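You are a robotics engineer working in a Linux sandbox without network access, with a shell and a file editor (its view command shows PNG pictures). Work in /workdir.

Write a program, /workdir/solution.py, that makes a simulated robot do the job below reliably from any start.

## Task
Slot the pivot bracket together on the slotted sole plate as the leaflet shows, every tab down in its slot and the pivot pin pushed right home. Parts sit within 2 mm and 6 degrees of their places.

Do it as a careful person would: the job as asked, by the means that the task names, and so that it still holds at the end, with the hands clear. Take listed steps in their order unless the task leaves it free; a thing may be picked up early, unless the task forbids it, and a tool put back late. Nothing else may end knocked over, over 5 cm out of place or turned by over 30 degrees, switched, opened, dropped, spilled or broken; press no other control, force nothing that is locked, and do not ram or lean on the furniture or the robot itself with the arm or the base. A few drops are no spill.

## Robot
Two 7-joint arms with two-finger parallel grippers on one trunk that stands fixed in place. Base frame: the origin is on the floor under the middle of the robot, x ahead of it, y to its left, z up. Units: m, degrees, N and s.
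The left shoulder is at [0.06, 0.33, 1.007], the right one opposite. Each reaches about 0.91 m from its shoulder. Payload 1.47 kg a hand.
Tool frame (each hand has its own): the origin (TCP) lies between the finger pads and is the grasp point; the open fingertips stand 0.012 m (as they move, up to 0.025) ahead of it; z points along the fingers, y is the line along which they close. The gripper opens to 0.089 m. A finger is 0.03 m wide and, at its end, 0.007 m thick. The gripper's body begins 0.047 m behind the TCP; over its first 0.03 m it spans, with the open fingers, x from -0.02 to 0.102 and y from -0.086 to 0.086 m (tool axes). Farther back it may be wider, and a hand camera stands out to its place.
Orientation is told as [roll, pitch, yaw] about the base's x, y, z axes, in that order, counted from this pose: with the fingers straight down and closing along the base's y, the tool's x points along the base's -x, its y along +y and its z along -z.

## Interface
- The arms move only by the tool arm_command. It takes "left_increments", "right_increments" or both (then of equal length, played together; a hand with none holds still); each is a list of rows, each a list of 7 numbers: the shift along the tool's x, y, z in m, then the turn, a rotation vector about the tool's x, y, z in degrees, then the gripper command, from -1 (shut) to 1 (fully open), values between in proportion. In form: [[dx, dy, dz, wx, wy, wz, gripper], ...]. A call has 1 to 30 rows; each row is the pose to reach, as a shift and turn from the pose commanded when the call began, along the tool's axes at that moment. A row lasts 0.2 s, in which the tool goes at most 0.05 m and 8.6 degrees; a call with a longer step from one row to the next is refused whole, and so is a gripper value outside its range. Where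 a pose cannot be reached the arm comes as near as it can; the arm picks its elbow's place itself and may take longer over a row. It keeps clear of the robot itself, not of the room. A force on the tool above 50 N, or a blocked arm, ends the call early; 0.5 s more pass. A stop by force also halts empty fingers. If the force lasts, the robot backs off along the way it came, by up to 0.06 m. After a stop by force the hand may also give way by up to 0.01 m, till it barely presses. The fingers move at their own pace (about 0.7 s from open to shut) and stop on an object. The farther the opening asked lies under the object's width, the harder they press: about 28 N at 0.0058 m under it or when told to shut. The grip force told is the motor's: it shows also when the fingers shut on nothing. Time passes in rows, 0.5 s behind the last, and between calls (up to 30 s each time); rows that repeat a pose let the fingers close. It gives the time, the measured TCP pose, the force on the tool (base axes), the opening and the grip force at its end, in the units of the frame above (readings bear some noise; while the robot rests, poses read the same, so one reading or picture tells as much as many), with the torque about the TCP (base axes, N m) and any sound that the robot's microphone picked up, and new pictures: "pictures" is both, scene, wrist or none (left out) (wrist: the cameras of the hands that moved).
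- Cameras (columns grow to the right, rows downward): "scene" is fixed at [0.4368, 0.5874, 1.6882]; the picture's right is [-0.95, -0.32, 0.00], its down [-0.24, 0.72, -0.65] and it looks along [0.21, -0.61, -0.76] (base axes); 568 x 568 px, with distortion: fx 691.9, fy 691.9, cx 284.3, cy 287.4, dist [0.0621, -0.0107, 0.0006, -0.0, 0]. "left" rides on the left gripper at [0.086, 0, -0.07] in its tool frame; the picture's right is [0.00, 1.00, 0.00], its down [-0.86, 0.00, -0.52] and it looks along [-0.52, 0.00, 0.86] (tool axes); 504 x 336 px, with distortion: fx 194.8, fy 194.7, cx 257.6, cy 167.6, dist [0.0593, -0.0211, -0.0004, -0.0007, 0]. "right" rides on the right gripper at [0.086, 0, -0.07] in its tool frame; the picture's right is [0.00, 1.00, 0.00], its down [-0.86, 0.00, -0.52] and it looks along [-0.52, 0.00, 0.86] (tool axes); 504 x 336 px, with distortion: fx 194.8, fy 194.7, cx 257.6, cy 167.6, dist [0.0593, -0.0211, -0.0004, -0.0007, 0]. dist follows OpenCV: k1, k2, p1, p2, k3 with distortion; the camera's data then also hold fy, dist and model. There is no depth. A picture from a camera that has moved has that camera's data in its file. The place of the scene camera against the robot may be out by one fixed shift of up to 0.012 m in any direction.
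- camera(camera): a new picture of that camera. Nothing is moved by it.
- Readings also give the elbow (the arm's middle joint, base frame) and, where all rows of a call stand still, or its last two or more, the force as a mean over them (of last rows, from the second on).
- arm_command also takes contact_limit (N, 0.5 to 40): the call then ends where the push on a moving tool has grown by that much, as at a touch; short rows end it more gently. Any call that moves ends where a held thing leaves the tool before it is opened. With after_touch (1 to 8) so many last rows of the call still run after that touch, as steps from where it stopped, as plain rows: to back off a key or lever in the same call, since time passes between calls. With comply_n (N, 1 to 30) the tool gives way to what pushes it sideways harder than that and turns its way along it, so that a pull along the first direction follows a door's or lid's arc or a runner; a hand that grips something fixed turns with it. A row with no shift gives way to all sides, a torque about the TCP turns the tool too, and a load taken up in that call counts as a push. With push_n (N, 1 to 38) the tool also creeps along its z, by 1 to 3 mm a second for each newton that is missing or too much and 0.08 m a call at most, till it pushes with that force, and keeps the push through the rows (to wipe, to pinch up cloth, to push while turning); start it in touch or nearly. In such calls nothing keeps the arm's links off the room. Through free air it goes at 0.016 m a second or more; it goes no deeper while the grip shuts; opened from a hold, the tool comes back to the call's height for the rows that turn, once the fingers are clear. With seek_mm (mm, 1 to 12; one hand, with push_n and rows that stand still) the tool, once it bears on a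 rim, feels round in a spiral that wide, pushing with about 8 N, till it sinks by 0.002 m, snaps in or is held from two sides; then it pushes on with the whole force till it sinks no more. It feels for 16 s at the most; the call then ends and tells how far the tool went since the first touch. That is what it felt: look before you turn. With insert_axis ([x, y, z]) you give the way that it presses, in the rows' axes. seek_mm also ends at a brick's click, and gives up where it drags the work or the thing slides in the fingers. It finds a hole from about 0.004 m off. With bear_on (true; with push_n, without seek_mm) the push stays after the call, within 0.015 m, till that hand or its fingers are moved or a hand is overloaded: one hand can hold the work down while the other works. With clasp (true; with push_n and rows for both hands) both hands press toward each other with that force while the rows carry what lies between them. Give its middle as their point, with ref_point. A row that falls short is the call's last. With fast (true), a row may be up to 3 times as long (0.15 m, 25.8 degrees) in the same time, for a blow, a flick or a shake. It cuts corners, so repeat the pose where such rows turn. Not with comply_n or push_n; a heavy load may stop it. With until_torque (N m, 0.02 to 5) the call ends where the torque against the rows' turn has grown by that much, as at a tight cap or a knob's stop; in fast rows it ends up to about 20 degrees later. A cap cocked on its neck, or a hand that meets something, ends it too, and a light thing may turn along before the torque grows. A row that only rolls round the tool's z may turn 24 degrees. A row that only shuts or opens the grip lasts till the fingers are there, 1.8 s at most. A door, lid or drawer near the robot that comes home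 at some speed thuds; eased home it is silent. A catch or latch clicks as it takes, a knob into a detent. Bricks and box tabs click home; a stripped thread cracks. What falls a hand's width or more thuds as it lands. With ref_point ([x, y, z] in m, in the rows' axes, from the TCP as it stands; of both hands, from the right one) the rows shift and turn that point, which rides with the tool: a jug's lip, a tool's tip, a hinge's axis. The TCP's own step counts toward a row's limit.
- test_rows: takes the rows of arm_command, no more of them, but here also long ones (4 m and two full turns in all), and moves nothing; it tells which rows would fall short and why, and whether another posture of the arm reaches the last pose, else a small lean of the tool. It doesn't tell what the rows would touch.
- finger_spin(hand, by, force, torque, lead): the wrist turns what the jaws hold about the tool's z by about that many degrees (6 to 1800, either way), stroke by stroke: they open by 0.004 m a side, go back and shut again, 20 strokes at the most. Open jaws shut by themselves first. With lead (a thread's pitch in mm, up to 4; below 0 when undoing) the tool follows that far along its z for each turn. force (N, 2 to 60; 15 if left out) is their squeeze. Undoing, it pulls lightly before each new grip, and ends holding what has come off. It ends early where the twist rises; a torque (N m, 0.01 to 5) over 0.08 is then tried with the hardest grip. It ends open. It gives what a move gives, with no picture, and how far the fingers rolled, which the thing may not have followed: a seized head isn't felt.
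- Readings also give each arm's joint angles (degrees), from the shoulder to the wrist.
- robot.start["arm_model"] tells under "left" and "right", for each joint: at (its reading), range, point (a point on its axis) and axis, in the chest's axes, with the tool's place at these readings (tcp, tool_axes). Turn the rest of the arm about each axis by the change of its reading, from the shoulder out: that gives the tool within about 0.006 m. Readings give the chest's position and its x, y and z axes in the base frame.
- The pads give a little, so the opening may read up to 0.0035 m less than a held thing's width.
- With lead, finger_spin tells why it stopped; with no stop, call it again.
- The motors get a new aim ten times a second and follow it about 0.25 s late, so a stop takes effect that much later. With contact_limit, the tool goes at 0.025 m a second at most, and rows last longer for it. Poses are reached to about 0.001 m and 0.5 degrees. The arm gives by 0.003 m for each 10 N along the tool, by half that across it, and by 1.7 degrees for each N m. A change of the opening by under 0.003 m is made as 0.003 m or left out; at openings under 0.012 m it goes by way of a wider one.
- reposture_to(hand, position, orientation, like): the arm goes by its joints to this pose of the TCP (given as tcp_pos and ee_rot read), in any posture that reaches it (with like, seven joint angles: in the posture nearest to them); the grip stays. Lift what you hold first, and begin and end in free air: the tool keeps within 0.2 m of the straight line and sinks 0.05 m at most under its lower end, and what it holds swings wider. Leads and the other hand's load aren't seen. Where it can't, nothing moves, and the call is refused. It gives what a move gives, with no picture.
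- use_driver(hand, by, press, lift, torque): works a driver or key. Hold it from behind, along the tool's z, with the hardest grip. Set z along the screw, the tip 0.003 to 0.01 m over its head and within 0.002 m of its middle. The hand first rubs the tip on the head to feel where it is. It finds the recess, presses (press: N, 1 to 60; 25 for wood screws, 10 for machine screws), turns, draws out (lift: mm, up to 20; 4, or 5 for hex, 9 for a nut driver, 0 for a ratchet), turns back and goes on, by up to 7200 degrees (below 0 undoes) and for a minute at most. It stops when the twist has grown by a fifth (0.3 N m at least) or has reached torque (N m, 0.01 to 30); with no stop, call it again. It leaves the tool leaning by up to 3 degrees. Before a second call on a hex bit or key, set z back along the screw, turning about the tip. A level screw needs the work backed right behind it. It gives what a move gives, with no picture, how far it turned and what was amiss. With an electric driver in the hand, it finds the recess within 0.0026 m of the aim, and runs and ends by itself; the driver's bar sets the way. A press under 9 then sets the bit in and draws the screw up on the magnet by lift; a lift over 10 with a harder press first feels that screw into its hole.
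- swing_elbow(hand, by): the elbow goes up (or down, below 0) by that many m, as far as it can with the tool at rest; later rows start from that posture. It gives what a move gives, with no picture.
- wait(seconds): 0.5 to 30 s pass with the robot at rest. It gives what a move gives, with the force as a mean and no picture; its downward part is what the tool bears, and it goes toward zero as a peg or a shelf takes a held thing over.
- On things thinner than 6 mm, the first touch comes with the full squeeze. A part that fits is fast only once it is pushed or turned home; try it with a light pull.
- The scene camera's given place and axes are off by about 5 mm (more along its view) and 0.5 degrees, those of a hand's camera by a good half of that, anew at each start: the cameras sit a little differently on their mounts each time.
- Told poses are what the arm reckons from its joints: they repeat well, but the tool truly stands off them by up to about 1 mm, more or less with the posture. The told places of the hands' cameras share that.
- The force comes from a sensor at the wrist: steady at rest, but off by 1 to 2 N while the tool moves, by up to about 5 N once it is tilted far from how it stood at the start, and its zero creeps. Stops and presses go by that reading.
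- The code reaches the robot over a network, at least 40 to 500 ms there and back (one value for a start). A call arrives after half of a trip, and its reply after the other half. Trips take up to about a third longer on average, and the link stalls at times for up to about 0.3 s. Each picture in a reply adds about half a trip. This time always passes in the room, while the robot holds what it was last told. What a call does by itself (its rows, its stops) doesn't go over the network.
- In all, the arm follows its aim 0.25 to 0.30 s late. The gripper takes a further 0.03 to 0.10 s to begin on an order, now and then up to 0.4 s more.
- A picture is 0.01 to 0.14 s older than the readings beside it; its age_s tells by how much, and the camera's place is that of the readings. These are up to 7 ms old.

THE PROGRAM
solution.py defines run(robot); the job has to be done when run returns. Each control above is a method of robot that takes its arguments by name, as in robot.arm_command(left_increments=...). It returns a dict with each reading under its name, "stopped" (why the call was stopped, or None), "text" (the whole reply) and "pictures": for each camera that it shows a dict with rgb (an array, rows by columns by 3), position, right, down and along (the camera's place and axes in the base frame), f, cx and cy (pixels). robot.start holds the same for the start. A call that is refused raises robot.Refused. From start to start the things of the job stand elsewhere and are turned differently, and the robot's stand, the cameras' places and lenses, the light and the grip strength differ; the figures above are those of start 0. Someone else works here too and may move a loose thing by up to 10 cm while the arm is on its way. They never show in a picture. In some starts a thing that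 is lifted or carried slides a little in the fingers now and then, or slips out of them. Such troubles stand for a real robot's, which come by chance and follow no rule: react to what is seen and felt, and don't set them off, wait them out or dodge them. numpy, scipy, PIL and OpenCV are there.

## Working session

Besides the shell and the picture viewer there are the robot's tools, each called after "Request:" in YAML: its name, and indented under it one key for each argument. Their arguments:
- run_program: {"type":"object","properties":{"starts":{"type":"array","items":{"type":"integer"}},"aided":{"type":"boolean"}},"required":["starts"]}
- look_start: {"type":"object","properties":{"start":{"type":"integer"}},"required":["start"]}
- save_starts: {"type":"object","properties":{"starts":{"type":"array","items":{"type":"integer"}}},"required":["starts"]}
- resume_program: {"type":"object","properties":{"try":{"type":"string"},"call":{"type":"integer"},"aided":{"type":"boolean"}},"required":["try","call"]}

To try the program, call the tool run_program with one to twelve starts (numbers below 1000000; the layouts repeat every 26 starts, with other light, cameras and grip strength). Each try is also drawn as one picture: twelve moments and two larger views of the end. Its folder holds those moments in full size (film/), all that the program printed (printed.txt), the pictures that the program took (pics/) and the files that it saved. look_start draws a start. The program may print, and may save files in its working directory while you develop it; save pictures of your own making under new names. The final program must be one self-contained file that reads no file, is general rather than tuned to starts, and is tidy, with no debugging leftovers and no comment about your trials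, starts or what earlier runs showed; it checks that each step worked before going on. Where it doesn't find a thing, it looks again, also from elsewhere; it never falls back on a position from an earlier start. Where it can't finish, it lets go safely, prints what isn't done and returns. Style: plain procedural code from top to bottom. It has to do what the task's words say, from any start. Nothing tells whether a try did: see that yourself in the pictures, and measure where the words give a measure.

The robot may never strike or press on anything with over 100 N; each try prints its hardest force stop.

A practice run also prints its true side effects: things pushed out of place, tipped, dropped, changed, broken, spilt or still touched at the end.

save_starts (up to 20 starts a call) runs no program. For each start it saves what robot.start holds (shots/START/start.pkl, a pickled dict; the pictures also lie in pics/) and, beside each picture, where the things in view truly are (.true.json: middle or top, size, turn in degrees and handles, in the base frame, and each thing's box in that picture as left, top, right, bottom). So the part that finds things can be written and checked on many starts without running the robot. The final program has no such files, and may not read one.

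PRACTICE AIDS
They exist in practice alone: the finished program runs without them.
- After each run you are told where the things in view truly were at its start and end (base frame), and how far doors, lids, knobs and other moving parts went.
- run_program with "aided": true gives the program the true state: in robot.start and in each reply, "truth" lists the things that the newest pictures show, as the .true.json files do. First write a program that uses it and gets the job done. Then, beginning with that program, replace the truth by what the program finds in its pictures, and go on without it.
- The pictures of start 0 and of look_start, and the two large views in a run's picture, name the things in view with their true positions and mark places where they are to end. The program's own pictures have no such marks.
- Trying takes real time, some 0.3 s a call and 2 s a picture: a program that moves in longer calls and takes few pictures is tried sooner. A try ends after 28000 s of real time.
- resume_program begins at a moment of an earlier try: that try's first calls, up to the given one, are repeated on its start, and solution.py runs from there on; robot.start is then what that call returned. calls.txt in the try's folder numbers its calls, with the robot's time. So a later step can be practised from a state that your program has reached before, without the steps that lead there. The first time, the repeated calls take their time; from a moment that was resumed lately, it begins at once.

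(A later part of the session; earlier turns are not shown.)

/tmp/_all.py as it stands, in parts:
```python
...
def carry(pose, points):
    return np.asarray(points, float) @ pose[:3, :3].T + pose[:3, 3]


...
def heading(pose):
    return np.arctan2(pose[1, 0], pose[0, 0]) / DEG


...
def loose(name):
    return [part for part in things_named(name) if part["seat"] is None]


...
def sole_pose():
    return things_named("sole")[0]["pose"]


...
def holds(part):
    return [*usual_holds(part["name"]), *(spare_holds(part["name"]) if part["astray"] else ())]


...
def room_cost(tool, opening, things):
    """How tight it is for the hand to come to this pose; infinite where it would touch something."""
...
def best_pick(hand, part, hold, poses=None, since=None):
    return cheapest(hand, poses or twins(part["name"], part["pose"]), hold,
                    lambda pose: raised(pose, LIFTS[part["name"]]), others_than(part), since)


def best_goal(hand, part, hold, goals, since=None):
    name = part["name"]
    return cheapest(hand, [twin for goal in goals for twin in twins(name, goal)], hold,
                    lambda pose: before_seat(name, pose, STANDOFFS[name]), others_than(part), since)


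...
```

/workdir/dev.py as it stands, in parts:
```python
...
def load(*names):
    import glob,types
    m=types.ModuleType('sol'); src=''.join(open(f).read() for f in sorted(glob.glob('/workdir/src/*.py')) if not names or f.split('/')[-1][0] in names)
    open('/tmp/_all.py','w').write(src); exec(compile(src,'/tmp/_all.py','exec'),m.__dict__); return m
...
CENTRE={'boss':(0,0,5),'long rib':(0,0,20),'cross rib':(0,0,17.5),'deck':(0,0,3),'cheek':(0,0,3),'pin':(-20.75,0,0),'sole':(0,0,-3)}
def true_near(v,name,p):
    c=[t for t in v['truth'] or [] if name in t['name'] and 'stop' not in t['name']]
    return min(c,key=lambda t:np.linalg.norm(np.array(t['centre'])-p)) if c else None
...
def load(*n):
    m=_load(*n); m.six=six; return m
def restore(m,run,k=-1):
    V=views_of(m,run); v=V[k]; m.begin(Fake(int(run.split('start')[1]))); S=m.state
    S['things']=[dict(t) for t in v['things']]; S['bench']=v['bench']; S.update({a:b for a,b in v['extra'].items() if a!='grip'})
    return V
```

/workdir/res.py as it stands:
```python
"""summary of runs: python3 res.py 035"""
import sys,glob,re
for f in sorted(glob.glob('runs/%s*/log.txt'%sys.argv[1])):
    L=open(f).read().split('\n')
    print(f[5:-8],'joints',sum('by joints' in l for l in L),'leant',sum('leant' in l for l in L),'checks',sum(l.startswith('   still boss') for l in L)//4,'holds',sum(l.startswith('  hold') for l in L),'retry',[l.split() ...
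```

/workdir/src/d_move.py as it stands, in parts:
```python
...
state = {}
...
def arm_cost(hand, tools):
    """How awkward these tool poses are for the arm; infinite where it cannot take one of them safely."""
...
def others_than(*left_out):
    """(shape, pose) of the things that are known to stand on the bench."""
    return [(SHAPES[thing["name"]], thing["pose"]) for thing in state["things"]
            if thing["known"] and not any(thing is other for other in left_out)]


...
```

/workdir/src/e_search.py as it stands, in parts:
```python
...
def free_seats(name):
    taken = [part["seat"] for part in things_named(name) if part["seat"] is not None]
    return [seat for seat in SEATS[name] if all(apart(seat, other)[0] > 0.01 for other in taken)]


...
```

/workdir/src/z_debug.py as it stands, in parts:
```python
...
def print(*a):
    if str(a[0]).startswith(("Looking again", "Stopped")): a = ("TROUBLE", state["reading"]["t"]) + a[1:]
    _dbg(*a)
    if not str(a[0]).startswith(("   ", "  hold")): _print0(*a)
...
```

Request:
run_program:
  starts: [28,45,16,17,20,22,23,24,25,8]
  aided: true

```text
start 28: the program ran to its end; ended at 816 s after 499 calls; force stops 0; side effects: none; picture: runs/035_start28/film.png
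truly, at the start (base frame, m): slotted sole plate middle [0.702, 0.016, 0.743], turned -173.0 degrees; long rib middle [0.71, 0.245, 0.771], turned -90.0 degrees; sloped cross rib middle [0.61, 0.245, 0.769], turned -90.0 degrees; round-topped cheek plate middle [0.765, -0.197, 0.799], turned -90.0 degrees; long rib middle [0.76, 0.245, 0.771], turned -90.0 degrees; sloped cross rib middle [0.66, 0.245, 0.769], turned -90.0 degrees; round-topped cheek plate middle [0.765, -0.283, 0.799], turned -90.0 degrees; narrow deck plate middle [0.67, -0.24, 0.765], turned -90.0 degrees; threaded weld boss middle [0.6, -0.157, 0.75], turned -133.0 degrees; threaded weld boss middle [0.546, 0.335, 0.75], turned 154.0 degrees; threaded weld boss middle [0.679, -0.108, 0.75], turned -91.0 degrees; pivot pin middle [0.584, -0.24, 0.764], turned 0.0 degrees; orange star knob middle [0.57, 0.635, 0.754], turned 0.0 degrees; blue stop pin middle [0.587, 0.566, 0.768], turned -90.0 degrees; red spacer block middle [0.575, 0.734, 0.75], turned -90.0 degrees; blue stop pin middle [0.587, 0.51, 0.768], turned -90.0 degrees
truly, at the end (base frame, m): slotted sole plate middle [0.645, 0.045, 0.743], turned -173.0 degrees; long rib middle [0.648, 0.023, 0.766], turned 7.0 degrees; sloped cross rib middle [0.585, 0.038, 0.764], turned -83.0 degrees; round-topped cheek plate middle [0.665, 0.047, 0.795], turned -83.0 degrees; long rib middle [0.642, 0.067, 0.766], turned 7.0 degrees; sloped cross rib middle [0.704, 0.052, 0.763], turned -83.0 degrees; round-topped cheek plate middle [0.626, 0.042, 0.795], turned -83.0 degrees; narrow deck plate middle [0.645, 0.045, 0.789], turned -173.0 degrees; threaded weld boss middle [0.559, -0.018, 0.751], turned -96.0 degrees; threaded weld boss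 middle [0.729, 0.108, 0.751], turned 101.0 degrees; threaded weld boss middle [0.742, 0.005, 0.751], turned -147.0 degrees; threaded weld boss middle [0.547, 0.085, 0.751], turned -68.0 degrees; pivot pin middle [0.645, 0.045, 0.821], turned -83.0 degrees; blue stop pin middle [0.587, 0.454, 0.768], turned -90.0 degrees; blue stop pin middle [0.587, 0.51, 0.768], turned -90.0 degrees; blue stop pin middle [0.643, 0.454, 0.768], turned -90.0 degrees
The bracket is together.

start 45: the program ran to its end; ended at 688 s after 493 calls; force stops 0; side effects: none; picture: runs/035_start45/film.png
truly, at the start (base frame, m): slotted sole plate middle [0.697, -0.044, 0.743], turned 99.0 degrees; long rib middle [0.71, 0.195, 0.771], turned -90.0 degrees; sloped cross rib middle [0.61, 0.195, 0.769], turned -90.0 degrees; round-topped cheek plate middle [0.765, -0.247, 0.799], turned -90.0 degrees; long rib middle [0.76, 0.195, 0.771], turned -90.0 degrees; sloped cross rib middle [0.66, 0.195, 0.769], turned -90.0 degrees; round-topped cheek plate middle [0.765, -0.333, 0.799], turned -90.0 degrees; narrow deck plate middle [0.67, -0.29, 0.765], turned -90.0 degrees; threaded weld boss middle [0.827, 0.24, 0.75], turned -128.0 degrees; threaded weld boss middle [0.729, -0.279, 0.75], turned -145.0 degrees; threaded weld boss middle [0.546, 0.19, 0.75], turned -122.0 degrees; threaded weld boss middle [0.565, -0.032, 0.75], turned -126.0 degrees; pivot pin middle [0.584, -0.29, 0.764], turned 0.0 degrees; bracket leaflet middle [0.93, -0.027, 0.873], turned -81.0 degrees; blue stop pin middle [0.587, 0.404, 0.768], turned -90.0 degrees
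truly, at the end (base frame, m): slotted sole plate middle [0.641, -0.016, 0.743], turned 99.0 degrees; long rib middle [0.619, -0.019, 0.766], turned -81.0 degrees; sloped cross rib middle [0.631, 0.044, 0.763], turned 9.0 degrees; round-topped cheek plate middle [0.637, 0.005, 0.795], turned -171.0 degrees; long rib middle [0.663, -0.012, 0.766], turned -81.0 degrees; sloped cross rib middle [0.651, -0.075, 0.763], turned 10.0 degrees; round-topped cheek plate middle [0.644, -0.034, 0.795], turned 9.0 degrees; narrow deck plate middle [0.641, -0.015, 0.789], turned -81.0 degrees; threaded weld boss middle [0.677, 0.083, 0.751], turned -120.0 degrees; threaded weld boss middle [0.707, -0.098, 0.751], turned -137.0 degrees; threaded weld boss middle [0.575, 0.067, 0.751], turned -158.0 degrees; threaded weld boss middle [0.604, -0.115, 0.751], turned -102.0 degrees; pivot pin middle [0.641, -0.015, 0.821], turned 9.0 degrees; short frame tube middle [0.76, 0.401, 0.752], turned 0.0 degrees
The bracket is together.

start 16: the program ran to its end; ended at 590 s after 405 calls; force stops 0; side effects: none; picture: runs/035_start16/film.png
truly, at the start (base frame, m): slotted sole plate middle [0.712, -0.048, 0.743], turned -96.0 degrees; long rib middle [0.71, 0.195, 0.771], turned -90.0 degrees; sloped cross rib middle [0.61, 0.195, 0.769], turned -90.0 degrees; round-topped cheek plate middle [0.765, -0.247, 0.799], turned -90.0 degrees; long rib middle [0.76, 0.195, 0.771], turned -90.0 degrees; sloped cross rib middle [0.66, 0.195, 0.769], turned -90.0 degrees; round-topped cheek plate middle [0.765, -0.333, 0.799], turned -90.0 degrees; narrow deck plate middle [0.67, -0.29, 0.765], turned -90.0 degrees; threaded weld boss middle [0.551, 0.01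, 0.75], turned -37.0 degrees; threaded weld boss middle [0.596, 0.077, 0.75], turned 7.0 degrees; threaded weld boss middle [0.823, -0.157, 0.75], turned 102.0 degrees; threaded weld boss middle [0.547, -0.079, 0.75], turned -30.0 degrees; pivot pin middle [0.584, -0.29, 0.764], turned 0.0 degrees
truly, at the end (base frame, m): slotted sole plate middle [0.656, -0.02, 0.743], turned -96.0 degrees; long rib middle [0.633, -0.018, 0.766], turned -96.0 degrees; sloped cross rib middle [0.65, -0.08, 0.763], turned -6.0 degrees; round-topped cheek plate middle [0.657, -0.001, 0.795], turned 174.0 degrees; long rib middle [0.678, -0.023, 0.766], turned -96.0 degrees; sloped cross rib middle [0.662, 0.039, 0.763], turned -6.0 degrees; round-topped cheek plate middle [0.654, -0.041, 0.795], turned -5.0 degrees; narrow deck plate middle [0.655, -0.021, 0.789], turned -95.0 degrees; threaded weld boss middle [0.717, 0.066, 0.751], turned -29.0 degrees; threaded weld boss middle [0.613, 0.077, 0.751], turned -12.0 degrees; threaded weld boss middle [0.699, -0.117, 0.751], turned 65.0 degrees; threaded weld boss middle [0.595, -0.107, 0.751], turned -20.0 degrees; pivot pin middle [0.584, -0.29, 0.764], turned 0.0 degrees
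Not seated: pin

start 17: the program ran to its end; ended at 654 s after 463 calls; force stops 0; side effects: none; picture: runs/035_start17/film.png
truly, at the start (base frame, m): slotted sole plate middle [0.713, -0.06, 0.743], turned -92.0 degrees; long rib middle [0.71, 0.195, 0.771], turned -90.0 degrees; sloped cross rib middle [0.61, 0.195, 0.769], turned -90.0 degrees; round-topped cheek plate middle [0.765, -0.247, 0.799], turned -90.0 degrees; long rib middle [0.76, 0.195, 0.771], turned -90.0 degrees; sloped cross rib middle [0.66, 0.195, 0.769], turned -90.0 degrees; round-topped cheek plate middle [0.765, -0.333, 0.799], turned -90.0 degrees; narrow deck plate middle [0.67, -0.29, 0.765], turned -90.0 degrees; threaded weld boss middle [0.651, 0.3, 0.75], turned 152.0 degrees; threaded weld boss middle [0.861, 0.002, 0.75], turned -86.0 degrees; threaded weld boss middle [0.6, -0.187, 0.75], turned 68.0 degrees; threaded weld boss middle [0.587, -0.133, 0.75], turned -112.0 degrees; pivot pin middle [0.584, -0.29, 0.764], turned 0.0 degrees; orange star knob middle [0.57, 0.585, 0.754], turned 0.0 degrees; blue stop pin middle [0.587, 0.516, 0.768], turned -90.0 degrees; red spacer block middle [0.575, 0.684, 0.75], turned -90.0 degrees
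truly, at the end (base frame, m): slotted sole plate middle [0.636, -0.032, 0.743], turned -93.0 degrees; long rib middle [0.614, -0.031, 0.766], turned -93.0 degrees; sloped cross rib middle [0.633, -0.092, 0.763], turned -3.0 degrees; round-topped cheek plate middle [0.637, -0.011, 0.795], turned 177.0 degrees; long rib middle [0.659, -0.033, 0.766], turned -93.0 degrees; sloped cross rib middle [0.639, 0.028, 0.764], turned -3.0 degrees; round-topped cheek plate middle [0.635, -0.051, 0.795], turned -3.0 degrees; narrow deck plate middle [0.636, -0.031, 0.789], turned -93.0 degrees; threaded weld boss middle [0.589, 0.063, 0.751], turned 105.0 degrees; threaded weld boss middle [0.693, 0.057, 0.751], turned -132.0 degrees; threaded weld boss middle [0.684, -0.126, 0.751], turned 64.0 degrees; threaded weld boss middle [0.58, -0.122, 0.751], turned -99.0 degrees; pivot pin middle [0.636, -0.031, 0.821], turned -3.0 degrees; blue stop pin middle [0.587, 0.404, 0.768], turned -90.0 degrees; blue stop pin middle [0.587, 0.46, 0.768], turned -90.0 degrees; blue stop pin middle [0.643, 0.404, 0.768], turned -90.0 degrees
The bracket is together.

start 20: the program ran to its end; ended at 726 s after 487 calls; force stops 0; side effects: none; picture: runs/035_start20/film.png
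truly, at the start (base frame, m): slotted sole plate middle [0.715, -0.028, 0.743], turned -84.0 degrees; long rib middle [0.71, 0.195, 0.771], turned -90.0 degrees; sloped cross rib middle [0.61, 0.195, 0.769], turned -90.0 degrees; round-topped cheek plate middle [0.765, -0.247, 0.799], turned -90.0 degrees; long rib middle [0.76, 0.195, 0.771], turned -90.0 degrees; sloped cross rib middle [0.66, 0.195, 0.769], turned -90.0 degrees; round-topped cheek plate middle [0.765, -0.333, 0.799], turned -90.0 degrees; narrow deck plate middle [0.67, -0.29, 0.765], turned -90.0 degrees; threaded weld boss middle [0.538, 0.089, 0.75], turned 170.0 degrees; threaded weld boss middle [0.588, 0.073, 0.75], turned 180.0 degrees; threaded weld boss middle [0.842, -0.103, 0.75], turned -170.0 degrees; threaded weld boss middle [0.555, -0.101, 0.75], turned 14.0 degrees; pivot pin middle [0.584, -0.29, 0.764], turned 0.0 degrees; blue stop pin middle [0.587, 0.404, 0.768], turned -90.0 degrees
truly, at the end (base frame, m): slotted sole plate middle [0.638, -0.029, 0.743], turned -84.0 degrees; long rib middle [0.616, -0.032, 0.766], turned -84.0 degrees; sloped cross rib middle [0.644, -0.089, 0.764], turned 6.0 degrees; round-topped cheek plate middle [0.636, -0.009, 0.795], turned -174.0 degrees; long rib middle [0.66, -0.027, 0.766], turned -84.0 degrees; sloped cross rib middle [0.631, 0.03, 0.763], turned 6.0 degrees; round-topped cheek plate middle [0.64, -0.048, 0.795], turned 6.0 degrees; narrow deck plate middle [0.638, -0.029, 0.789], turned -84.0 degrees; threaded weld boss middle [0.576, 0.057, 0.751], turned 160.0 degrees; threaded weld boss middle [0.68, 0.068, 0.751], turned -173.0 degrees; threaded weld boss middle [0.7, -0.115, 0.751], turned -120.0 degrees; threaded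 weld boss middle [0.597, -0.127, 0.751], turned 20.0 degrees; pivot pin middle [0.638, -0.029, 0.821], turned 6.0 degrees; short frame tube middle [0.76, 0.401, 0.752], turned 0.0 degrees; short frame tube middle [0.76, 0.463, 0.752], turned 0.0 degrees
The bracket is together.

start 22: the program ran to its end; ended at 908 s after 576 calls; force stops 0; side effects: none; picture: runs/035_start22/film.png
truly, at the start (base frame, m): slotted sole plate middle [0.738, -0.084, 0.743], turned -81.0 degrees; long rib middle [0.71, 0.195, 0.771], turned -90.0 degrees; sloped cross rib middle [0.61, 0.195, 0.769], turned -90.0 degrees; round-topped cheek plate middle [0.765, -0.247, 0.799], turned -90.0 degrees; long rib middle [0.76, 0.195, 0.771], turned -90.0 degrees; sloped cross rib middle [0.66, 0.195, 0.769], turned -90.0 degrees; round-topped cheek plate middle [0.765, -0.333, 0.799], turned -90.0 degrees; narrow deck plate middle [0.67, -0.29, 0.765], turned -90.0 degrees; threaded weld boss middle [0.579, -0.042, 0.75], turned -128.0 degrees; threaded weld boss middle [0.56, 0.006, 0.75], turned -3.0 degrees; threaded weld boss middle [0.866, -0.152, 0.75], turned 0.0 degrees; threaded weld boss middle [0.728, 0.076, 0.75], turned -176.0 degrees; pivot pin middle [0.584, -0.29, 0.764], turned 0.0 degrees
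truly, at the end (base frame, m): slotted sole plate middle [0.619, -0.038, 0.743], turned -81.0 degrees; long rib middle [0.596, -0.041, 0.766], turned -81.0 degrees; sloped cross rib middle [0.628, -0.097, 0.763], turned 9.0 degrees; round-topped cheek plate middle [0.615, -0.017, 0.795], turned -171.0 degrees; long rib middle [0.641, -0.034, 0.766], turned -81.0 degrees; sloped cross rib middle [0.609, 0.022, 0.763], turned 9.0 degrees; round-topped cheek plate middle [0.621, -0.057, 0.795], turned 9.0 degrees; narrow deck plate middle [0.618, -0.037, 0.789], turned -81.0 degrees; threaded weld boss middle [0.581, -0.137, 0.751], turned -136.0 degrees; threaded weld boss middle [0.553, 0.045, 0.751], turned -11.0 degrees; threaded weld boss middle [0.684, -0.121, 0.751], turned 54.0 degrees; threaded weld boss middle [0.656, 0.061, 0.751], turned -167.0 degrees; pivot pin middle [0.618, -0.037, 0.821], turned 9.0 degrees; blue stop pin middle [0.643, 0.404, 0.768], turned -90.0 degrees; short frame tube middle [0.76, 0.401, 0.752], turned 0.0 degrees
TROUBLE 158.8 a fingertip did not find its hole in the sole plate
The bracket is together.

start 23: the program ran to its end; ended at 925 s after 451 calls; force stops 0; side effects: ram boss on the floor; picture: runs/035_start23/film.png
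truly, at the start (base frame, m): slotted sole plate middle [0.715, -0.064, 0.743], turned 151.0 degrees; long rib middle [0.71, 0.195, 0.771], turned -90.0 degrees; sloped cross rib middle [0.61, 0.195, 0.769], turned -90.0 degrees; round-topped cheek plate middle [0.765, -0.247, 0.799], turned -90.0 degrees; long rib middle [0.76, 0.195, 0.771], turned -90.0 degrees; sloped cross rib middle [0.66, 0.195, 0.769], turned -90.0 degrees; round-topped cheek plate middle [0.765, -0.333, 0.799], turned -90.0 degrees; narrow deck plate middle [0.67, -0.29, 0.765], turned -90.0 degrees; threaded weld boss middle [0.878, 0.268, 0.75], turned 165.0 degrees; threaded weld boss middle [0.55, -0.201, 0.75], turned -120.0 degrees; threaded weld boss middle [0.611, 0.082, 0.75], turned 17.0 degrees; threaded weld boss middle [0.55, 0.081, 0.75], turned 59.0 degrees; pivot pin middle [0.584, -0.29, 0.764], turned 0.0 degrees
truly, at the end (base frame, m): slotted sole plate middle [0.651, -0.009, 0.743], turned 163.0 degrees; long rib middle [0.646, -0.026, 0.766], turned -17.0 degrees; sloped cross rib middle [0.61, 0.195, 0.769], turned -90.0 degrees; round-topped cheek plate middle [0.765, -0.247, 0.799], turned -90.0 degrees; long rib middle [0.741, 0.064, 0.756], turned -54.0 degrees; sloped cross rib middle [0.66, 0.195, 0.769], turned -90.0 degrees; round-topped cheek plate middle [0.765, -0.333, 0.799], turned -90.0 degrees; narrow deck plate middle [0.67, -0.29, 0.765], turned -90.0 degrees; threaded weld boss middle [0.707, -0.031, 0.758], turned -161.0 degrees; threaded weld boss middle [0.787, -0.145, 0.75], turned 70.0 degrees; threaded weld boss middle [0.681, -0.064, 0.756], turned -172.0 degrees; pivot pin middle [0.584, -0.29, 0.764], turned 0.0 degrees; blue stop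 pin middle [0.587, 0.404, 0.768], turned -90.0 degrees; blue stop pin middle [0.587, 0.46, 0.768], turned -90.0 degrees; blue stop pin middle [0.643, 0.404, 0.768], turned -90.0 degrees; blue stop pin middle [0.643, 0.46, 0.768], turned -90.0 degrees
TROUBLE 459.1 a move was cut short (out of reach)
TROUBLE 463.8 a move was cut short (out of reach)
TROUBLE 469.4 a part slipped out of the fingers
  part seen long rib [0.75 0.12] 6 5593 [0.72, 0.72, 0.72, 0.72, 0.72, 0.72, 0.72, 0.72] (1667, array([0.742, 0.063, 0.755]), 88)
  boss seen [ 0.787 -0.145  0.744] 3 0.68 469
  boss seen [ 0.681 -0.064  0.75 ] 1 0.83 446
  boss seen [ 0.704 -0.033  0.752] 88 0.41 453
Not seated: boss, boss, boss, boss, long rib, long rib, cross rib, cross rib, deck, cheek, cheek, pin

start 24: the program ran to its end; ended at 1123 s after 646 calls; force stops 0; side effects: none; picture: runs/035_start24/film.png
truly, at the start (base frame, m): slotted sole plate middle [0.708, -0.039, 0.743], turned 3.0 degrees; long rib middle [0.71, 0.195, 0.771], turned -90.0 degrees; sloped cross rib middle [0.61, 0.195, 0.769], turned -90.0 degrees; round-topped cheek plate middle [0.765, -0.247, 0.799], turned -90.0 degrees; long rib middle [0.76, 0.195, 0.771], turned -90.0 degrees; sloped cross rib middle [0.66, 0.195, 0.769], turned -90.0 degrees; round-topped cheek plate middle [0.765, -0.333, 0.799], turned -90.0 degrees; narrow deck plate middle [0.67, -0.29, 0.765], turned -90.0 degrees; threaded weld boss middle [0.646, 0.305, 0.75], turned 75.0 degrees; threaded weld boss middle [0.61, -0.164, 0.75], turned 118.0 degrees; threaded weld boss middle [0.552, -0.011, 0.75], turned -127.0 degrees; threaded weld boss middle [0.561, 0.079, 0.75], turned 128.0 degrees; pivot pin middle [0.584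, -0.29, 0.764], turned 0.0 degrees; blue stop pin middle [0.587, 0.404, 0.768], turned -90.0 degrees
truly, at the end (base frame, m): slotted sole plate middle [0.631, -0.011, 0.743], turned 4.0 degrees; long rib middle [0.633, -0.034, 0.766], turned 4.0 degrees; sloped cross rib middle [0.571, -0.015, 0.763], turned -86.0 degrees; round-topped cheek plate middle [0.652, -0.01, 0.795], turned -86.0 degrees; long rib middle [0.63, 0.011, 0.766], turned 4.0 degrees; sloped cross rib middle [0.691, -0.007, 0.763], turned -86.0 degrees; round-topped cheek plate middle [0.612, -0.012, 0.795], turned 94.0 degrees; narrow deck plate middle [0.632, -0.011, 0.789], turned -176.0 degrees; threaded weld boss middle [0.719, 0.047, 0.751], turned 33.0 degrees; threaded weld boss middle [0.726, -0.057, 0.751], turned 123.0 degrees; threaded weld boss middle [0.543, -0.07, 0.751], turned -109.0 degrees; threaded weld boss middle [0.536, 0.035, 0.751], turned 161.0 degrees; pivot pin middle [0.632, -0.011, 0.821], turned -86.0 degrees; blue stop pin middle [0.587, 0.404, 0.768], turned -90.0 degrees; blue stop pin middle [0.587, 0.46, 0.768], turned -90.0 degrees; blue stop pin middle [0.643, 0.404, 0.768], turned -90.0 degrees
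TROUBLE 257.9 the boss is not where it was
  boss seen [ 0.676 -0.154  0.745] 1 0.81 456
TROUBLE 523.4 a part slipped out of the fingers
  part seen long rib [0.75 0.1 ] 6 8878 [0.72, 0.72, 0.72, 0.72, 0.72, 0.72, 0.72, 0.7] (1447, array([0.759, 0.161, 0.77 ]), 0)
The bracket is together.

start 25: the program ran to its end; ended at 738 s after 516 calls; force stops 0; side effects: none; picture: runs/035_start25/film.png
truly, at the start (base frame, m): slotted sole plate middle [0.73, -0.071, 0.743], turned -102.0 degrees; long rib middle [0.71, 0.195, 0.771], turned -90.0 degrees; sloped cross rib middle [0.61, 0.195, 0.769], turned -90.0 degrees; round-topped cheek plate middle [0.765, -0.247, 0.799], turned -90.0 degrees; long rib middle [0.76, 0.195, 0.771], turned -90.0 degrees; sloped cross rib middle [0.66, 0.195, 0.769], turned -90.0 degrees; round-topped cheek plate middle [0.765, -0.333, 0.799], turned -90.0 degrees; narrow deck plate middle [0.67, -0.29, 0.765], turned -90.0 degrees; threaded weld boss middle [0.567, 0.008, 0.75], turned 166.0 degrees; threaded weld boss middle [0.599, -0.049, 0.75], turned 89.0 degrees; threaded weld boss middle [0.538, 0.194, 0.75], turned -111.0 degrees; threaded weld boss middle [0.859, 0.018, 0.75], turned 121.0 degrees; pivot pin middle [0.584, -0.29, 0.764], turned 0.0 degrees; blue stop pin middle [0.587, 0.404, 0.768], turned -90.0 degrees
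truly, at the end (base frame, m): slotted sole plate middle [0.654, -0.043, 0.743], turned -102.0 degrees; long rib middle [0.632, -0.038, 0.766], turned -102.0 degrees; sloped cross rib middle [0.641, -0.102, 0.763], turned -12.0 degrees; round-topped cheek plate middle [0.658, -0.022, 0.795], turned 168.0 degrees; long rib middle [0.676, -0.047, 0.766], turned -102.0 degrees; sloped cross rib middle [0.666, 0.016, 0.763], turned -12.0 degrees; round-topped cheek plate middle [0.65, -0.061, 0.795], turned -12.0 degrees; narrow deck plate middle [0.654, -0.042, 0.789], turned -102.0 degrees; threaded weld boss middle [0.584, -0.122, 0.751], turned -161.0 degrees; threaded weld boss middle [0.685, -0.144, 0.751], turned 47.0 degrees; threaded weld boss middle [0.622, 0.058, 0.751], turned -166.0 degrees; threaded weld boss middle [0.724, 0.036, 0.751], turned 79.0 degrees; pivot pin middle [0.654, -0.042, 0.821], turned -12.0 degrees; blue stop pin middle [0.587, 0.404, 0.768], turned -90.0 degrees; blue stop pin middle [0.587, 0.46, 0.768], turned -90.0 degrees; blue stop pin middle [0.643, 0.404, 0.768], turned -90.0 degrees
The bracket is together.

start 8: the program ran to its end; ended at 921 s after 589 calls; force stops 1, the hardest at 60 N; side effects: none; picture: runs/035_start8/film.png
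truly, at the start (base frame, m): slotted sole plate middle [0.745, -0.098, 0.743], turned 159.0 degrees; long rib middle [0.71, 0.145, 0.771], turned -90.0 degrees; sloped cross rib middle [0.61, 0.145, 0.769], turned -90.0 degrees; round-topped cheek plate middle [0.765, -0.297, 0.799], turned -90.0 degrees; long rib middle [0.76, 0.145, 0.771], turned -90.0 degrees; sloped cross rib middle [0.66, 0.145, 0.769], turned -90.0 degrees; round-topped cheek plate middle [0.765, -0.383, 0.799], turned -90.0 degrees; narrow deck plate middle [0.67, -0.34, 0.765], turned -90.0 degrees; threaded weld boss middle [0.841, 0.104, 0.75], turned -43.0 degrees; threaded weld boss middle [0.549, -0.084, 0.75], turned 99.0 degrees; threaded weld boss middle [0.625, -0.49, 0.75], turned -22.0 degrees; threaded weld boss middle [0.566, -0.019, 0.75], turned -137.0 degrees; pivot pin middle [0.584, -0.34, 0.764], turned 0.0 degrees; blue stop pin middle [0.587, 0.466, 0.768], turned -90.0 degrees; orange star knob middle [0.57, 0.535, 0.754], turned 0.0 degrees; blue stop pin middle [0.587, 0.41, 0.768], turned -90.0 degrees
truly, at the end (base frame, m): slotted sole plate middle [0.69, -0.099, 0.743], turned 157.0 degrees; long rib middle [0.681, -0.12, 0.766], turned -23.0 degrees; sloped cross rib middle [0.745, -0.123, 0.764], turned -113.0 degrees; round-topped cheek plate middle [0.709, -0.107, 0.795], turned -113.0 degrees; long rib middle [0.699, -0.079, 0.766], turned -23.0 degrees; sloped cross rib middle [0.635, -0.076, 0.763], turned -113.0 degrees; round-topped cheek plate middle [0.672, -0.091, 0.795], turned 67.0 degrees; narrow deck plate middle [0.691, -0.099, 0.789], turned -23.0 degrees; threaded weld boss middle [0.625, -0.015, 0.751], turned -111.0 degrees; threaded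 weld boss middle [0.585, -0.111, 0.751], turned 136.0 degrees; threaded weld boss middle [0.754, -0.183, 0.751], turned 17.0 degrees; threaded weld boss middle [0.795, -0.087, 0.751], turned -100.0 degrees; pivot pin middle [0.691, -0.099, 0.821], turned -113.0 degrees; short frame tube middle [0.76, 0.351, 0.752], turned 0.0 degrees
TROUBLE 532.4 a move was cut short (stopped in row 6 (right hand): the force on the tool passed its limit at 60 N (the readings are from after the stop))
TROUBLE 573.6 a move was cut short (out of reach)
The bracket is together.
```

```bash
cd /workdir && python3 res.py 035; n=$(grep -n -m1 "TROUBLE" runs/035_start23/log.txt | cut -d: -f1); sed -n "$((n-16)),$((n+22))p" runs/035_start23/log.txt | cut -c1-210; echo; n=$(grep -n -m1 "TROUBLE" runs/035_start8/log.txt | cut -d: -f1); sed -n "$((n-12)),$((n+12))p" runs/035_start8/log.txt | cut -c1-210;  n=$(grep -n -m2 "TROUBLE" runs/035_start8/log.txt | tail -1| cut -d: -f1); sed -n "$((n-5)),$((n+2))p" runs/035_start8/log.txt | cut -c1-210
```

```text
035_start16 joints 0 leant 0 checks 0 holds 0 retry [] maxstuck 4 heard []
035_start17 joints 3 leant 0 checks 1 holds 0 retry [] maxstuck 4 heard []
035_start20 joints 1 leant 0 checks 2 holds 0 retry [] maxstuck 3 heard []
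035_start22 joints 4 leant 0 checks 2 holds 0 retry [] maxstuck 4 heard []
035_start23 joints 5 leant 0 checks 1 holds 0 retry [] maxstuck 2 heard ['thud, thud, thud, thud']
035_start24 joints 6 leant 0 checks 4 holds 5 retry [] maxstuck 5 heard []
035_start25 joints 7 leant 0 checks 3 holds 0 retry [] maxstuck 3 heard []
035_start28 joints 6 leant 0 checks 3 holds 0 retry [] maxstuck 3 heard []
035_start45 joints 1 leant 0 checks 1 holds 1 retry [] maxstuck 11 heard []
035_start8 joints 4 leant 0 checks 4 holds 2 retry [] maxstuck 21 heard []
       432.9 l n4 [ 0.646 -0.028  0.949] e[-0.  -0.3 -0.6] a0.1 F[1.0, 0.2, 0.0] T[-0.01, 0.17, -0.02] w16.8 q7 16 el0.20 s0.617 q6 73 pred 73 0.20  
       440.8 l n18 [0.761 0.196 0.841] e[-0.8 -0.1 -1.9] a0.4 F[1.2, 0.4, 0.6] T[-0.02, 0.18, -0.05] w88.8 q7 -81 el0.31 s0.635 q6 72 pred 73 0.29  
       441.8 l n1 [0.761 0.196 0.841] e[ 0.2  0.  -0.7] a0.4 F[0.8, 0.2, 0.4] T[0.0, 0.12, -0.03] w88.8 q7 -82 el0.31 s0.635 q6 72 pred 73 0.29  
      look #47 left
   part fit long rib 0.72 236 [-0.42  0.06 -0.33 -0.    0.    0.08]
       444.1 l n2 [0.761 0.196 0.84 ] e[0.  0.1 0.1] a0.0 F[0.8, 0.2, 0.4] T[-0.01, 0.13, -0.03] w17.3 q7 -82 el0.31 s0.636 q6 72 pred 73 0.29  
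       445.2 l n1 [0.761 0.197 0.826] e[0.6 0.4 0.9] a0.2 F[1.2, -0.1, 0.3] T[0.03, 0.19, -0.03] w17.3 q7 -81 el0.31 s0.634 q6 69 pred 71 0.29  
       447.5 l n2 [0.761 0.197 0.791] e[-0.8 -0.9 -0.5] a0.2 F[1.4, 0.3, 0.2] T[-0.03, 0.22, -0.03] w17.3 q7 -82 el0.31 s0.631 q6 65 pred 68 0.29 {'contact_limit': 6} 
       449.1 l n2 [0.76  0.196 0.79 ] e[ 0.   0.4 -0.7] a0.4 F[2.3, 0.6, 0.2] T[0.0, 0.17, -0.07] w5.1 q7 -82 el0.31 s0.630 q6 66 pred 67 0.29  
   carry heights [4, 4] goal -14 via [0.719 0.074]
       452.4 l n4 [0.76  0.196 0.814] e[-0.3 -0.6 -0.1] a0.1 F[0.7, 0.1, -2.5] T[0.02, 0.12, -0.01] w4.8 q7 -81 el0.31 s0.633 q6 68 pred 70 0.29  
       454.8 l n8 [0.719 0.074 0.814] e[1.4 3.1 0.2] a1.2 F[3.3, 2.2, -1.5] T[0.15, 0.02, 0.21] w5.6 q7 -26 el0.24 s0.594 q6 49 pred 51 0.24  
       455.9 l n1 [0.719 0.074 0.814] e[0.4 0.9 0.1] a0.3 F[2.4, 3.5, -1.6] T[0.18, 0.04, 0.24] w6.1 q7 -27 el0.24 s0.594 q6 49 pred 51 0.24  
       457.9 l n6 [0.655 0.013 0.814] e[-2.3 -2.   1.1] a1.2 F[0.8, 0.2, -2.3] T[-0.01, 0.14, 0.0] w5.1 q7 10 el0.21 s0.559 q6 43 pred 44 0.22  
         >> heard thud, thud, thud, thud
       459.1 l n2 [0.655 0.013 0.796] e[-0.8 -5.  16.8] a0.9 F[-10.5, 2.0, 20.0] T[0.17, 0.52, -0.27] w5.6 q7 11 el0.20 s0.558 q6 42 pred 42 0.21  
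TROUBLE 459.1 a move was cut short (out of reach)
   carry heights [-2, -2] goal -8 via [0.719 0.072]
       461.5 l n2 [0.655 0.008 0.816] e[ 0.5  1.8 -3.3] a0.3 F[-7.1, 1.9, 15.9] T[0.15, 0.42, -0.2] w5.1 q7 11 el0.20 s0.559 q6 42 pred 44 0.21  
       463.8 l n6 [0.719 0.072 0.816] e[ -1.2   2.  -12. ] a1.0 F[-0.5, -1.8, 2.5] T[0.15, 0.47, 0.17] w5.1 q7 -26 el0.25 s0.594 q6 49 pred 51 0.24  
TROUBLE 463.8 a move was cut short (out of reach)
   carry heights [0, 6] goal 1 via [0.748 0.084]
       465.7 l n2 [0.718 0.074 0.809] e[-0.5  1.1 -4.3] a0.2 F[-1.2, -1.8, -2.8] T[-0.11, 0.27, 0.21] w5.1 q7 -26 el0.25 s0.594 q6 49 pred 51 0.24  
       466.9 l n2 [0.748 0.084 0.809] e[-0.8 -7.4  5.4] a0.8 F[-0.7, -9.7, 1.2] T[-0.28, 0.45, 0.59] w7.2 q7 -33 el0.25 s0.622 q6 57 pred 58 0.25  
       467.9 l n1 [0.748 0.084 0.815] e[ 2.2 -1.5  3.4] a0.5 F[2.0, -11.0, 3.8] T[-0.28, 0.38, 0.56] w8.3 q7 -34 el0.25 s0.622 q6 57 pred 59 0.25  
      LOST 469.4 stopped in row 3 (left hand): the held thing left the tool; the commanded pose is now the measured one None [('long rib', array([0.752, 0.121, 0.77 ]))]
TROUBLE 469.4 a part slipped out of the fingers
       471.1 l n4 [0.751 0.122 0.854] e[-0.2 -0.  -0.1] a0.1 F[1.0, 0.4, 0.1] T[-0.03, 0.17, -0.03] w0.0 q7 -47 el0.27 s0.623 q6 63 pred 65 0.26  
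       472.7 l n3 [0.751 0.122 0.949] e[ 0.1 -0.1  1.5] a0.3 F[0.8, 0.2, 0.9] T[0.0, 0.17, -0.02] w0.0 q7 -46 el0.27 s0.638 q6 75 pred 77 0.26  
       482.7 l n26 [0.722 0.145 0.877] e[ 0.2  1.  -1.2] a0.4 F[0.7, 0.2, 0.2] T[-0.02, 0.14, 0.0] w88.8 q7 -114 el0.30 s0.537 q6 34 pred 34 0.27  
      look #48 left
       488.2 l n21 [0.695 0.138 0.869] e[0.4 0.3 0.5] a0.3 F[0.8, -0.4, 0.2] T[0.08, 0.14, 0.03] w88.8 q7 -7 el0.25 s0.512 q6 31 pred 30 0.27  
      look #49 left
       491.1 l n8 [0.706 0.069 0.863] e[-0.  -0.1 -0.1] a0.3 F[1.0, -0.3, -0.2] T[0.06, 0.15, 0.09] w88.8 q7 16 el0.16 s0.623 q6 70 pred 66 0.18  
      look #50 left
       494.8 l n12 [0.743 0.19  0.863] e[0.8 0.  0.5] a0.3 F[1.2, 0.4, 0.2] T[0.0, 0.19, -0.09] w88.8 q7 -24 el0.32 s0.623 q6 74 pred 66 0.33  
      look #51 left
       499.1 l n15 [0.699 0.122 0.872] e[-0.2 -0.6  0.1] a0.3 F[0.6, 0.1, 0.0] T[0.0, 0.11, -0.01] w88.8 q7 48 el0.22 s0.521 q6 33 pred 31 0.27  
      look #52 left

       515.2 r n4 [ 0.69  -0.099  0.949] e[-0.4 -0.1 -0.5] a0.2 F[0.3, -0.4, -0.5] T[0.07, 0.05, 0.0] w71.4 q7 45 el-0.25 s0.627 q6 81 pred 81 -0.25  
       521.9 r n16 [ 0.765 -0.297  0.886] e[ 0.1  1.4 -1.1] a0.4 F[-0.1, 0.2, 0.1] T[-0.03, 0.0, 0.02] w88.9 q7 -88 el-0.33 s0.641 q6 80 pred 81 -0.33  
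      look #51 right
   part fit cheek 0.7 178 [ 0.12 -0.36  0.28 -0.    0.   -0.02]
       523.8 r n2 [ 0.765 -0.296  0.884] e[-0.1 -0.1  0. ] a0.1 F[-0.1, 0.4, 0.0] T[-0.06, 0.0, 0.02] w16.8 q7 -88 el-0.33 s0.642 q6 80 pred 81 -0.33  
       524.7 r n1 [ 0.765 -0.297  0.871] e[-0.7  0.1  0.8] a0.3 F[0.4, 0.1, -0.2] T[0.0, 0.08, 0.02] w16.8 q7 -88 el-0.33 s0.639 q6 78 pred 78 -0.33  
       526.9 r n2 [ 0.765 -0.297  0.836] e[ 0.2 -0.2 -0.5] a0.3 F[0.9, 0.0, 0.1] T[0.0, 0.14, 0.03] w16.8 q7 -88 el-0.33 s0.634 q6 71 pred 73 -0.33 {'contact_limit': 6} 
       528.4 r n2 [ 0.765 -0.298  0.835] e[-0.2  0.4  0.1] a0.5 F[-0.1, 0.4, 0.1] T[0.05, 0.09, 0.01] w4.7 q7 -88 el-0.33 s0.633 q6 71 pred 73 -0.33  
   carry heights [6, 30] goal 25 via [ 0.706 -0.19 ]
       530.5 r n4 [ 0.765 -0.297  0.869] e[ 0.3 -0.2 -0.7] a0.0 F[0.4, -0.5, -1.2] T[0.08, 0.07, 0.01] w4.7 q7 -88 el-0.33 s0.637 q6 76 pred 77 -0.33  
       532.4 r n8 [ 0.706 -0.19   0.869] e[ 46.1 -58.6  11.2] a8.8 F[5.6, 3.3, -2.5] T[0.1, -0.1, 0.47] w6.2 q7 -77 el-0.31 s0.586 q6 62 pred 63 -0.29  stopped in row 6 (right hand): the force on the tool passe
         >> stopped in row 6 (right hand) the force on the tool passed its limit at 60 N (the readings are from after the stop); the commanded pose is now the measured one
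TROUBLE 532.4 a move was cut short (stopped in row 6 (right hand): the force on the tool passed its limit at 60 N (the readings are from after the stop))
   carry heights [-16, -16] goal -22 via [ 0.763 -0.29 ]
       534.0 r n3 [ 0.752 -0.249  0.869] e[ 0.5 -0.1 11.1] a0.3 F[1.0, 2.4, 9.0] T[-0.01, 0.1, 0.4] w6.2 q7 -77 el-0.31 s0.604 q6 62 pred 62 -0.31  
       535.3 r n3 [ 0.763 -0.29   0.869] e[-0.4 -0.4 -0.4] a0.7 F[1.9, 3.1, 9.2] T[0.15, 0.09, 0.12] w5.1 q7 -86 el-0.33 s0.633 q6 73 pred 75 -0.32  
       536.2 r n1 [ 0.763 -0.29   0.869] e[-0.   0.1 -0.5] a0.5 F[0.9, 3.4, 8.6] T[0.14, 0.05, 0.03] w4.7 q7 -86 el-0.33 s0.633 q6 74 pred 75 -0.32  
       537.2 r n1 [ 0.765 -0.297  0.869] e[-0.5 -0.2 -0.4] a0.1 F[0.2, 2.8, 9.5] T[0.14, 0.21, 0.0] w4.7 q7 -88 el-0.33 s0.638 q6 77 pred 78 -0.33  
       538.1 r n1 [ 0.765 -0.297  0.863] e[ 0.7 -0.4  5.6] a0.1 F[-0.3, 2.9, 15.0] T[0.15, 0.21, 0.0] w4.7 q7 -88 el-0.33 s0.638 q6 77 pred 77 -0.33  
      feel 0 [-0.4 -0.8 33.6 -0.1 -0.   0. ] [0. 0. 0.] [0. 0. 0.]
      feel 1 [-0.3 -1.4 33.6 -0.3  0.1  0. ] [0.1 0.  2.9] [ 0.02  0.12 -0.  ]
      feel 2 [-0.2 -1.5 33.4 -0.3  0.1  0. ] [0.1 0.1 2.9] [-0.01  0.12 -0.01]
      feel 3 [-0.6 -1.3 33.4  0.  -0.   0. ] [ 0.1 -0.3  3.4] [-0.09  0.17  0.  ]
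      feel 4 [-0.4 -1.5 33.3 -0.   0.1  0. ] [-0.5 -0.1  3.5] [-0.01  0.21  0.01]
      feel 5 [-0.4 -1.7 33.5  0.2  0.1 -0.1] [ 0.1 -0.5  3.6] [-0.05  0.32  0.  ]
      feel 19 [-0.4 -1.4 33.   0.9 -0.1  1. ] [-0.1 -0.8  2.2] [-0.01  0.14 -0.01]
      feel 20 [-0.4 -1.4 32.9  0.8  0.   1. ] [-0.4 -0.1  3.7] [-0.03  0.22 -0.  ]
      feel 21 [-0.4 -1.4 32.9  1.   0.   1. ] [-0.3 -0.3  3.7] [-0.02  0.26  0.  ]
       572.1 r n2 [ 0.767 -0.297  0.868] e[-0.2  0.  -0.1] a0.1 F[0.3, 0.4, -0.2] T[-0.06, 0.06, 0.02] w16.8 q7 -88 el-0.33 s0.646 q6 83 pred 80 -0.33  
       573.6 r n4 [ 0.768 -0.297  0.913] e[ -2.6  -2.6 -18.6] a1.3 F[0.4, -0.1, -0.4] T[0.03, 0.08, 0.02] w16.8 q7 -89 el-0.33 s0.639 q6 78 pred 79 -0.33  
TROUBLE 573.6 a move was cut short (out of reach)
       575.0 r n2 [ 0.766 -0.3    0.894] e[0.2 0.  0.4] a0.0 F[0.6, -0.3, -0.1] T[0.06, 0.1, 0.02] w28.9 q7 -89 el-0.33 s0.638 q6 78 pred 79 -0.33  
       576.3 r n3 [ 0.765 -0.3    0.94 ] e[0.5 0.2 0.6] a0.3 F[0.3, -0.1, -0.8] T[0.03, 0.07, 0.02] w28.9 q7 -88 el-0.33 s0.639 q6 80 pred 81 -0.33  
```

View /workdir/runs/035_start23/film.png

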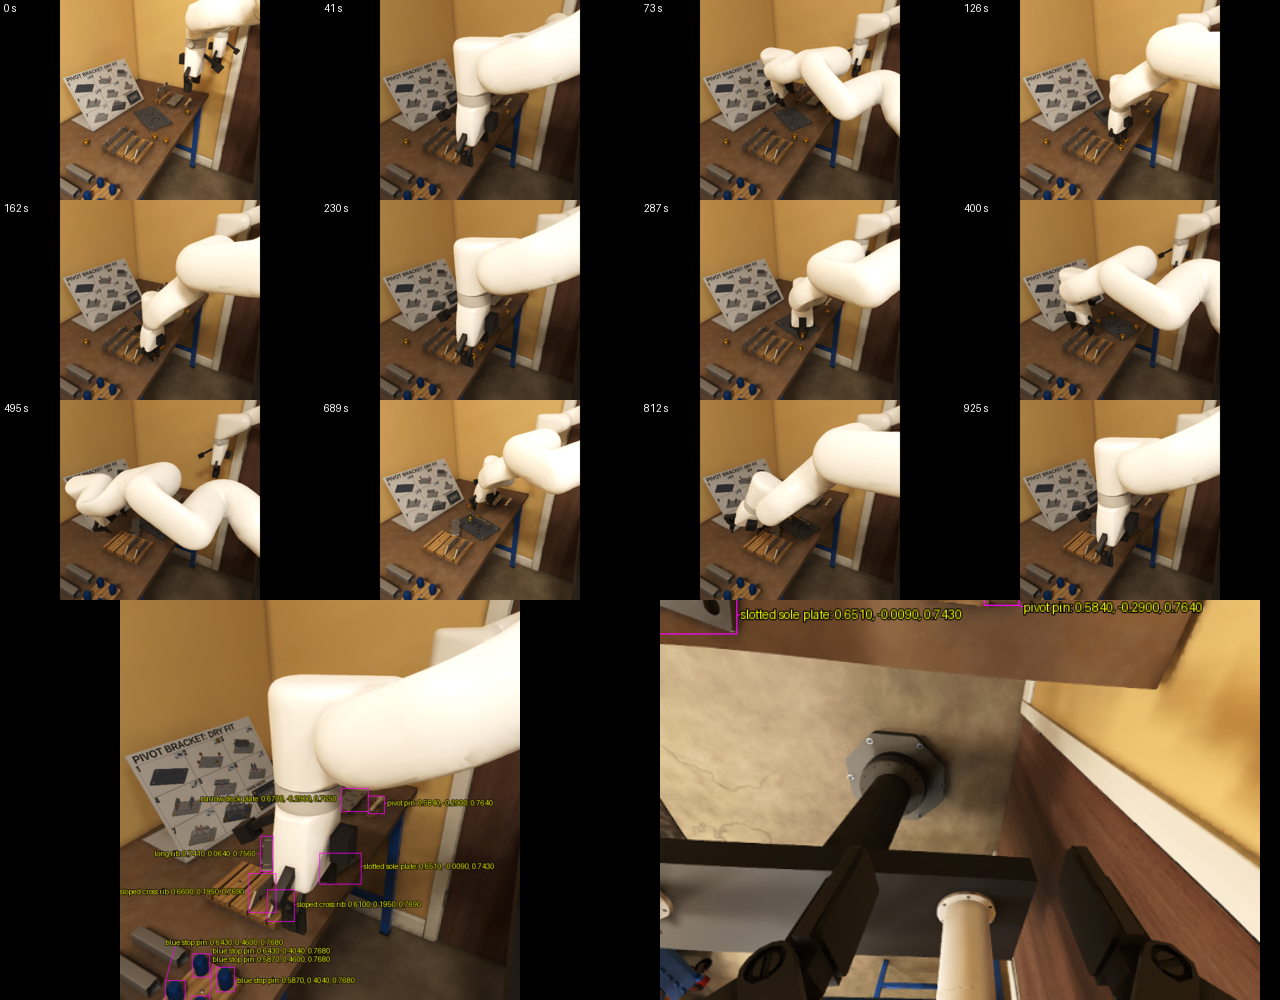

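```bash
cd /workdir && cat > q.py <<'EOF'
from dev import *
import glob
m=load(*"abcdefghy")
for f in sorted(glob.glob('runs/024*')+glob.glob('runs/03[1235]*')):
    out=[];last=None
    with open(f+'/views.pkl','rb') as g:
        while True:
            try: v=pickle.load(g)
            except EOFError: break
            for h,(n,q) in v['held'].items():
                P=v['tool']@q if h==v['hand'] else None
                if P is None: continue
                c=m.carry(P,np.array(CENTRE[n])*1e-3); t=true_near(v,n,c)
                if t:
                    d=(np.array(t['centre'])-c)@P[:3,:3]*1e3
                    if np.linalg.norm(d)>2.3 or (t.get('tilt') or 0)>2.5: out.append('%d %s %s %s'%(v['t'],n,d.round(0),t.get('tilt')))
    if out: print(f[5:],'; '.join(out)[:420])
EOF
python3 q.py; python3 - <<'EOF'
import sys; sys.path.insert(0,'/workdir')
from dev import *
m=load(*"abcdefghy"); V=restore(m,'035_start23',47)
print(V[47]['truth'][0]); print([ (t['name'],t['pose'][:3,3].round(3)) for t in m.state['things'] if t['seat'] is not None or t['name']=='sole'],m.heading(m.sole_pose()))
print([(t['name'],t['centre']) for t in V[47]['truth'] if 'boss' in t['name'] or 'sole' in t['name'] or 'long' in t['name']])
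V=restore(m,'035_start16'); p=m.loose('pin')[0]; print(p['pose'][:3,3],m.heading(p['pose']),m.state['side_fence'])
goals=[m.sole_pose()@s for s in m.free_seats('pin')]
for hold in m.holds(p):
    for h in m.HANDS:
        tool=p['pose']@hold['tool']
        print(h,m.best_pick(h,p,hold)[0],m.arm_cost(h,[tool]),m.room_cost(tool,.036,m.others_than(p)),[m.best_goal(h,p,hold,[g])[0] for g in goals])
EOF
```

```text
024_start0 272 boss [-1. -0. -3.] 0; 309 boss [ 0. -1. -3.] 0; 410 long rib [ 1. -0. -7.] 0; 443 long rib [ 1. -1. -7.] 0; 731 cheek [-0.  1. -5.] 0; 784 cheek [-1. -0. -6.] 1; 813 pin [-0. -0. -1.] 90
024_start11 427 cross rib [ 0. -0. -8.] 1; 465 cross rib [-1. -0. -8.] 0; 647 pin [-1.  1.  1.] 90
024_start12 216 boss [  0.   0. -11.] 0; 378 long rib [ 0. -0. -6.] 0; 410 long rib [ 0.  0. -6.] 0; 650 pin [-1. -1.  1.] 90
024_start13 293 boss [-1. -0. -7.] 3; 337 boss [-1.  0. -6.] 1
024_start14 657 pin [-1. -0.  0.] 90
024_start4 705 pin [-1. -1.  1.] 90
024_start6 767 pin [-0. -0.  0.] 90
024_start7 484 cheek [-2.  1. -5.] 1; 522 cheek [-2. -0. -5.] 1
024_start9 581 pin [-0.  1.  0.] 90
031_start16 197 boss [ 1. -2.  2.] 3
032_start18 157 boss [-2.  1.  0.] 0
033_start18 857 pin [-1. -0. -0.] 90
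033_start2 701 pin [-1.  1.  1.] 90
033_start21 736 pin [-1.  0.  0.] 90
035_start16 217 boss [ 1. -2.  1.] 1
035_start17 586 pin [-1. -0.  0.] 90
035_start20 658 pin [-1.  0. -1.] 90
035_start22 829 pin [-1.  1. -1.] 90
035_start23 382 boss [-1.  0.  2.] 0
035_start24 492 long rib [ 0.  1. -2.] 0; 730 cross rib [-0.  0. -2.] 1; 764 cross rib [-0.  1. -2.] 1; 830 deck [ 2.  0. -3.] 0; 848 deck [ 2.  0. -4.] 0; 1046 pin [-1.  0.  1.] 90
035_start25 660 pin [ 0. -0.  0.] 90
035_start28 733 pin [ 0. -1.  1.] 90
035_start45 628 pin [-2.  0. -0.] 90
035_start8 486 deck [ 1.  0. -3.] 0; 636 cheek [-5. -1.  0.] 0; 654 cheek [-4.  0.  0.] 1; 848 pin [-1.  0.  0.] 90
{'name': 'slotted sole plate', 'centre': [0.651, -0.008, 0.743], 'size': [0.22, 0.14, 0.006], 'yaw': 165.0, 'tilt': 0, 'foot_top_z': [0.74, 0.746]}
[('sole', array([ 0.65, -0.01,  0.74])), ('long rib', array([ 0.65, -0.03,  0.74])), ('boss', array([ 0.73, -0.08,  0.74])), ('boss', array([0.75, 0.02, 0.74])), ('boss', array([ 0.55, -0.04,  0.74])), ('boss', array([0.58, 0.07, 0.74]))] 164.788469616414
[('slotted sole plate', [0.651, -0.008, 0.743]), ('long rib', [0.645, -0.029, 0.766]), ('long rib', [0.76, 0.195, 0.771]), ('threaded weld boss', [0.754, 0.018, 0.751]), ('threaded weld boss', [0.726, -0.082, 0.751]), ('threaded weld boss', [0.549, -0.034, 0.751]), ('threaded weld boss', [0.577, 0.067, 0.751])]
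[0.8  0.4  0.76] -0.20148048559647452 -0.4791170680254922
left inf inf 0 [np.float64(0.5424960352022737), inf]
right inf inf 0 [inf, np.float64(0.4818691647437235)]
left inf inf 0 [np.float64(0.5095661470853818), inf]
right inf inf 0 [inf, np.float64(0.45023401877083347)]
left inf inf 0 [np.float64(0.4521949615446804), inf]
right inf inf 0 [inf, np.float64(0.3924975435574706)]
left inf inf 0 [np.float64(0.37788609960614916), inf]
right inf inf 0 [inf, np.float64(0.3178273861734379)]
```

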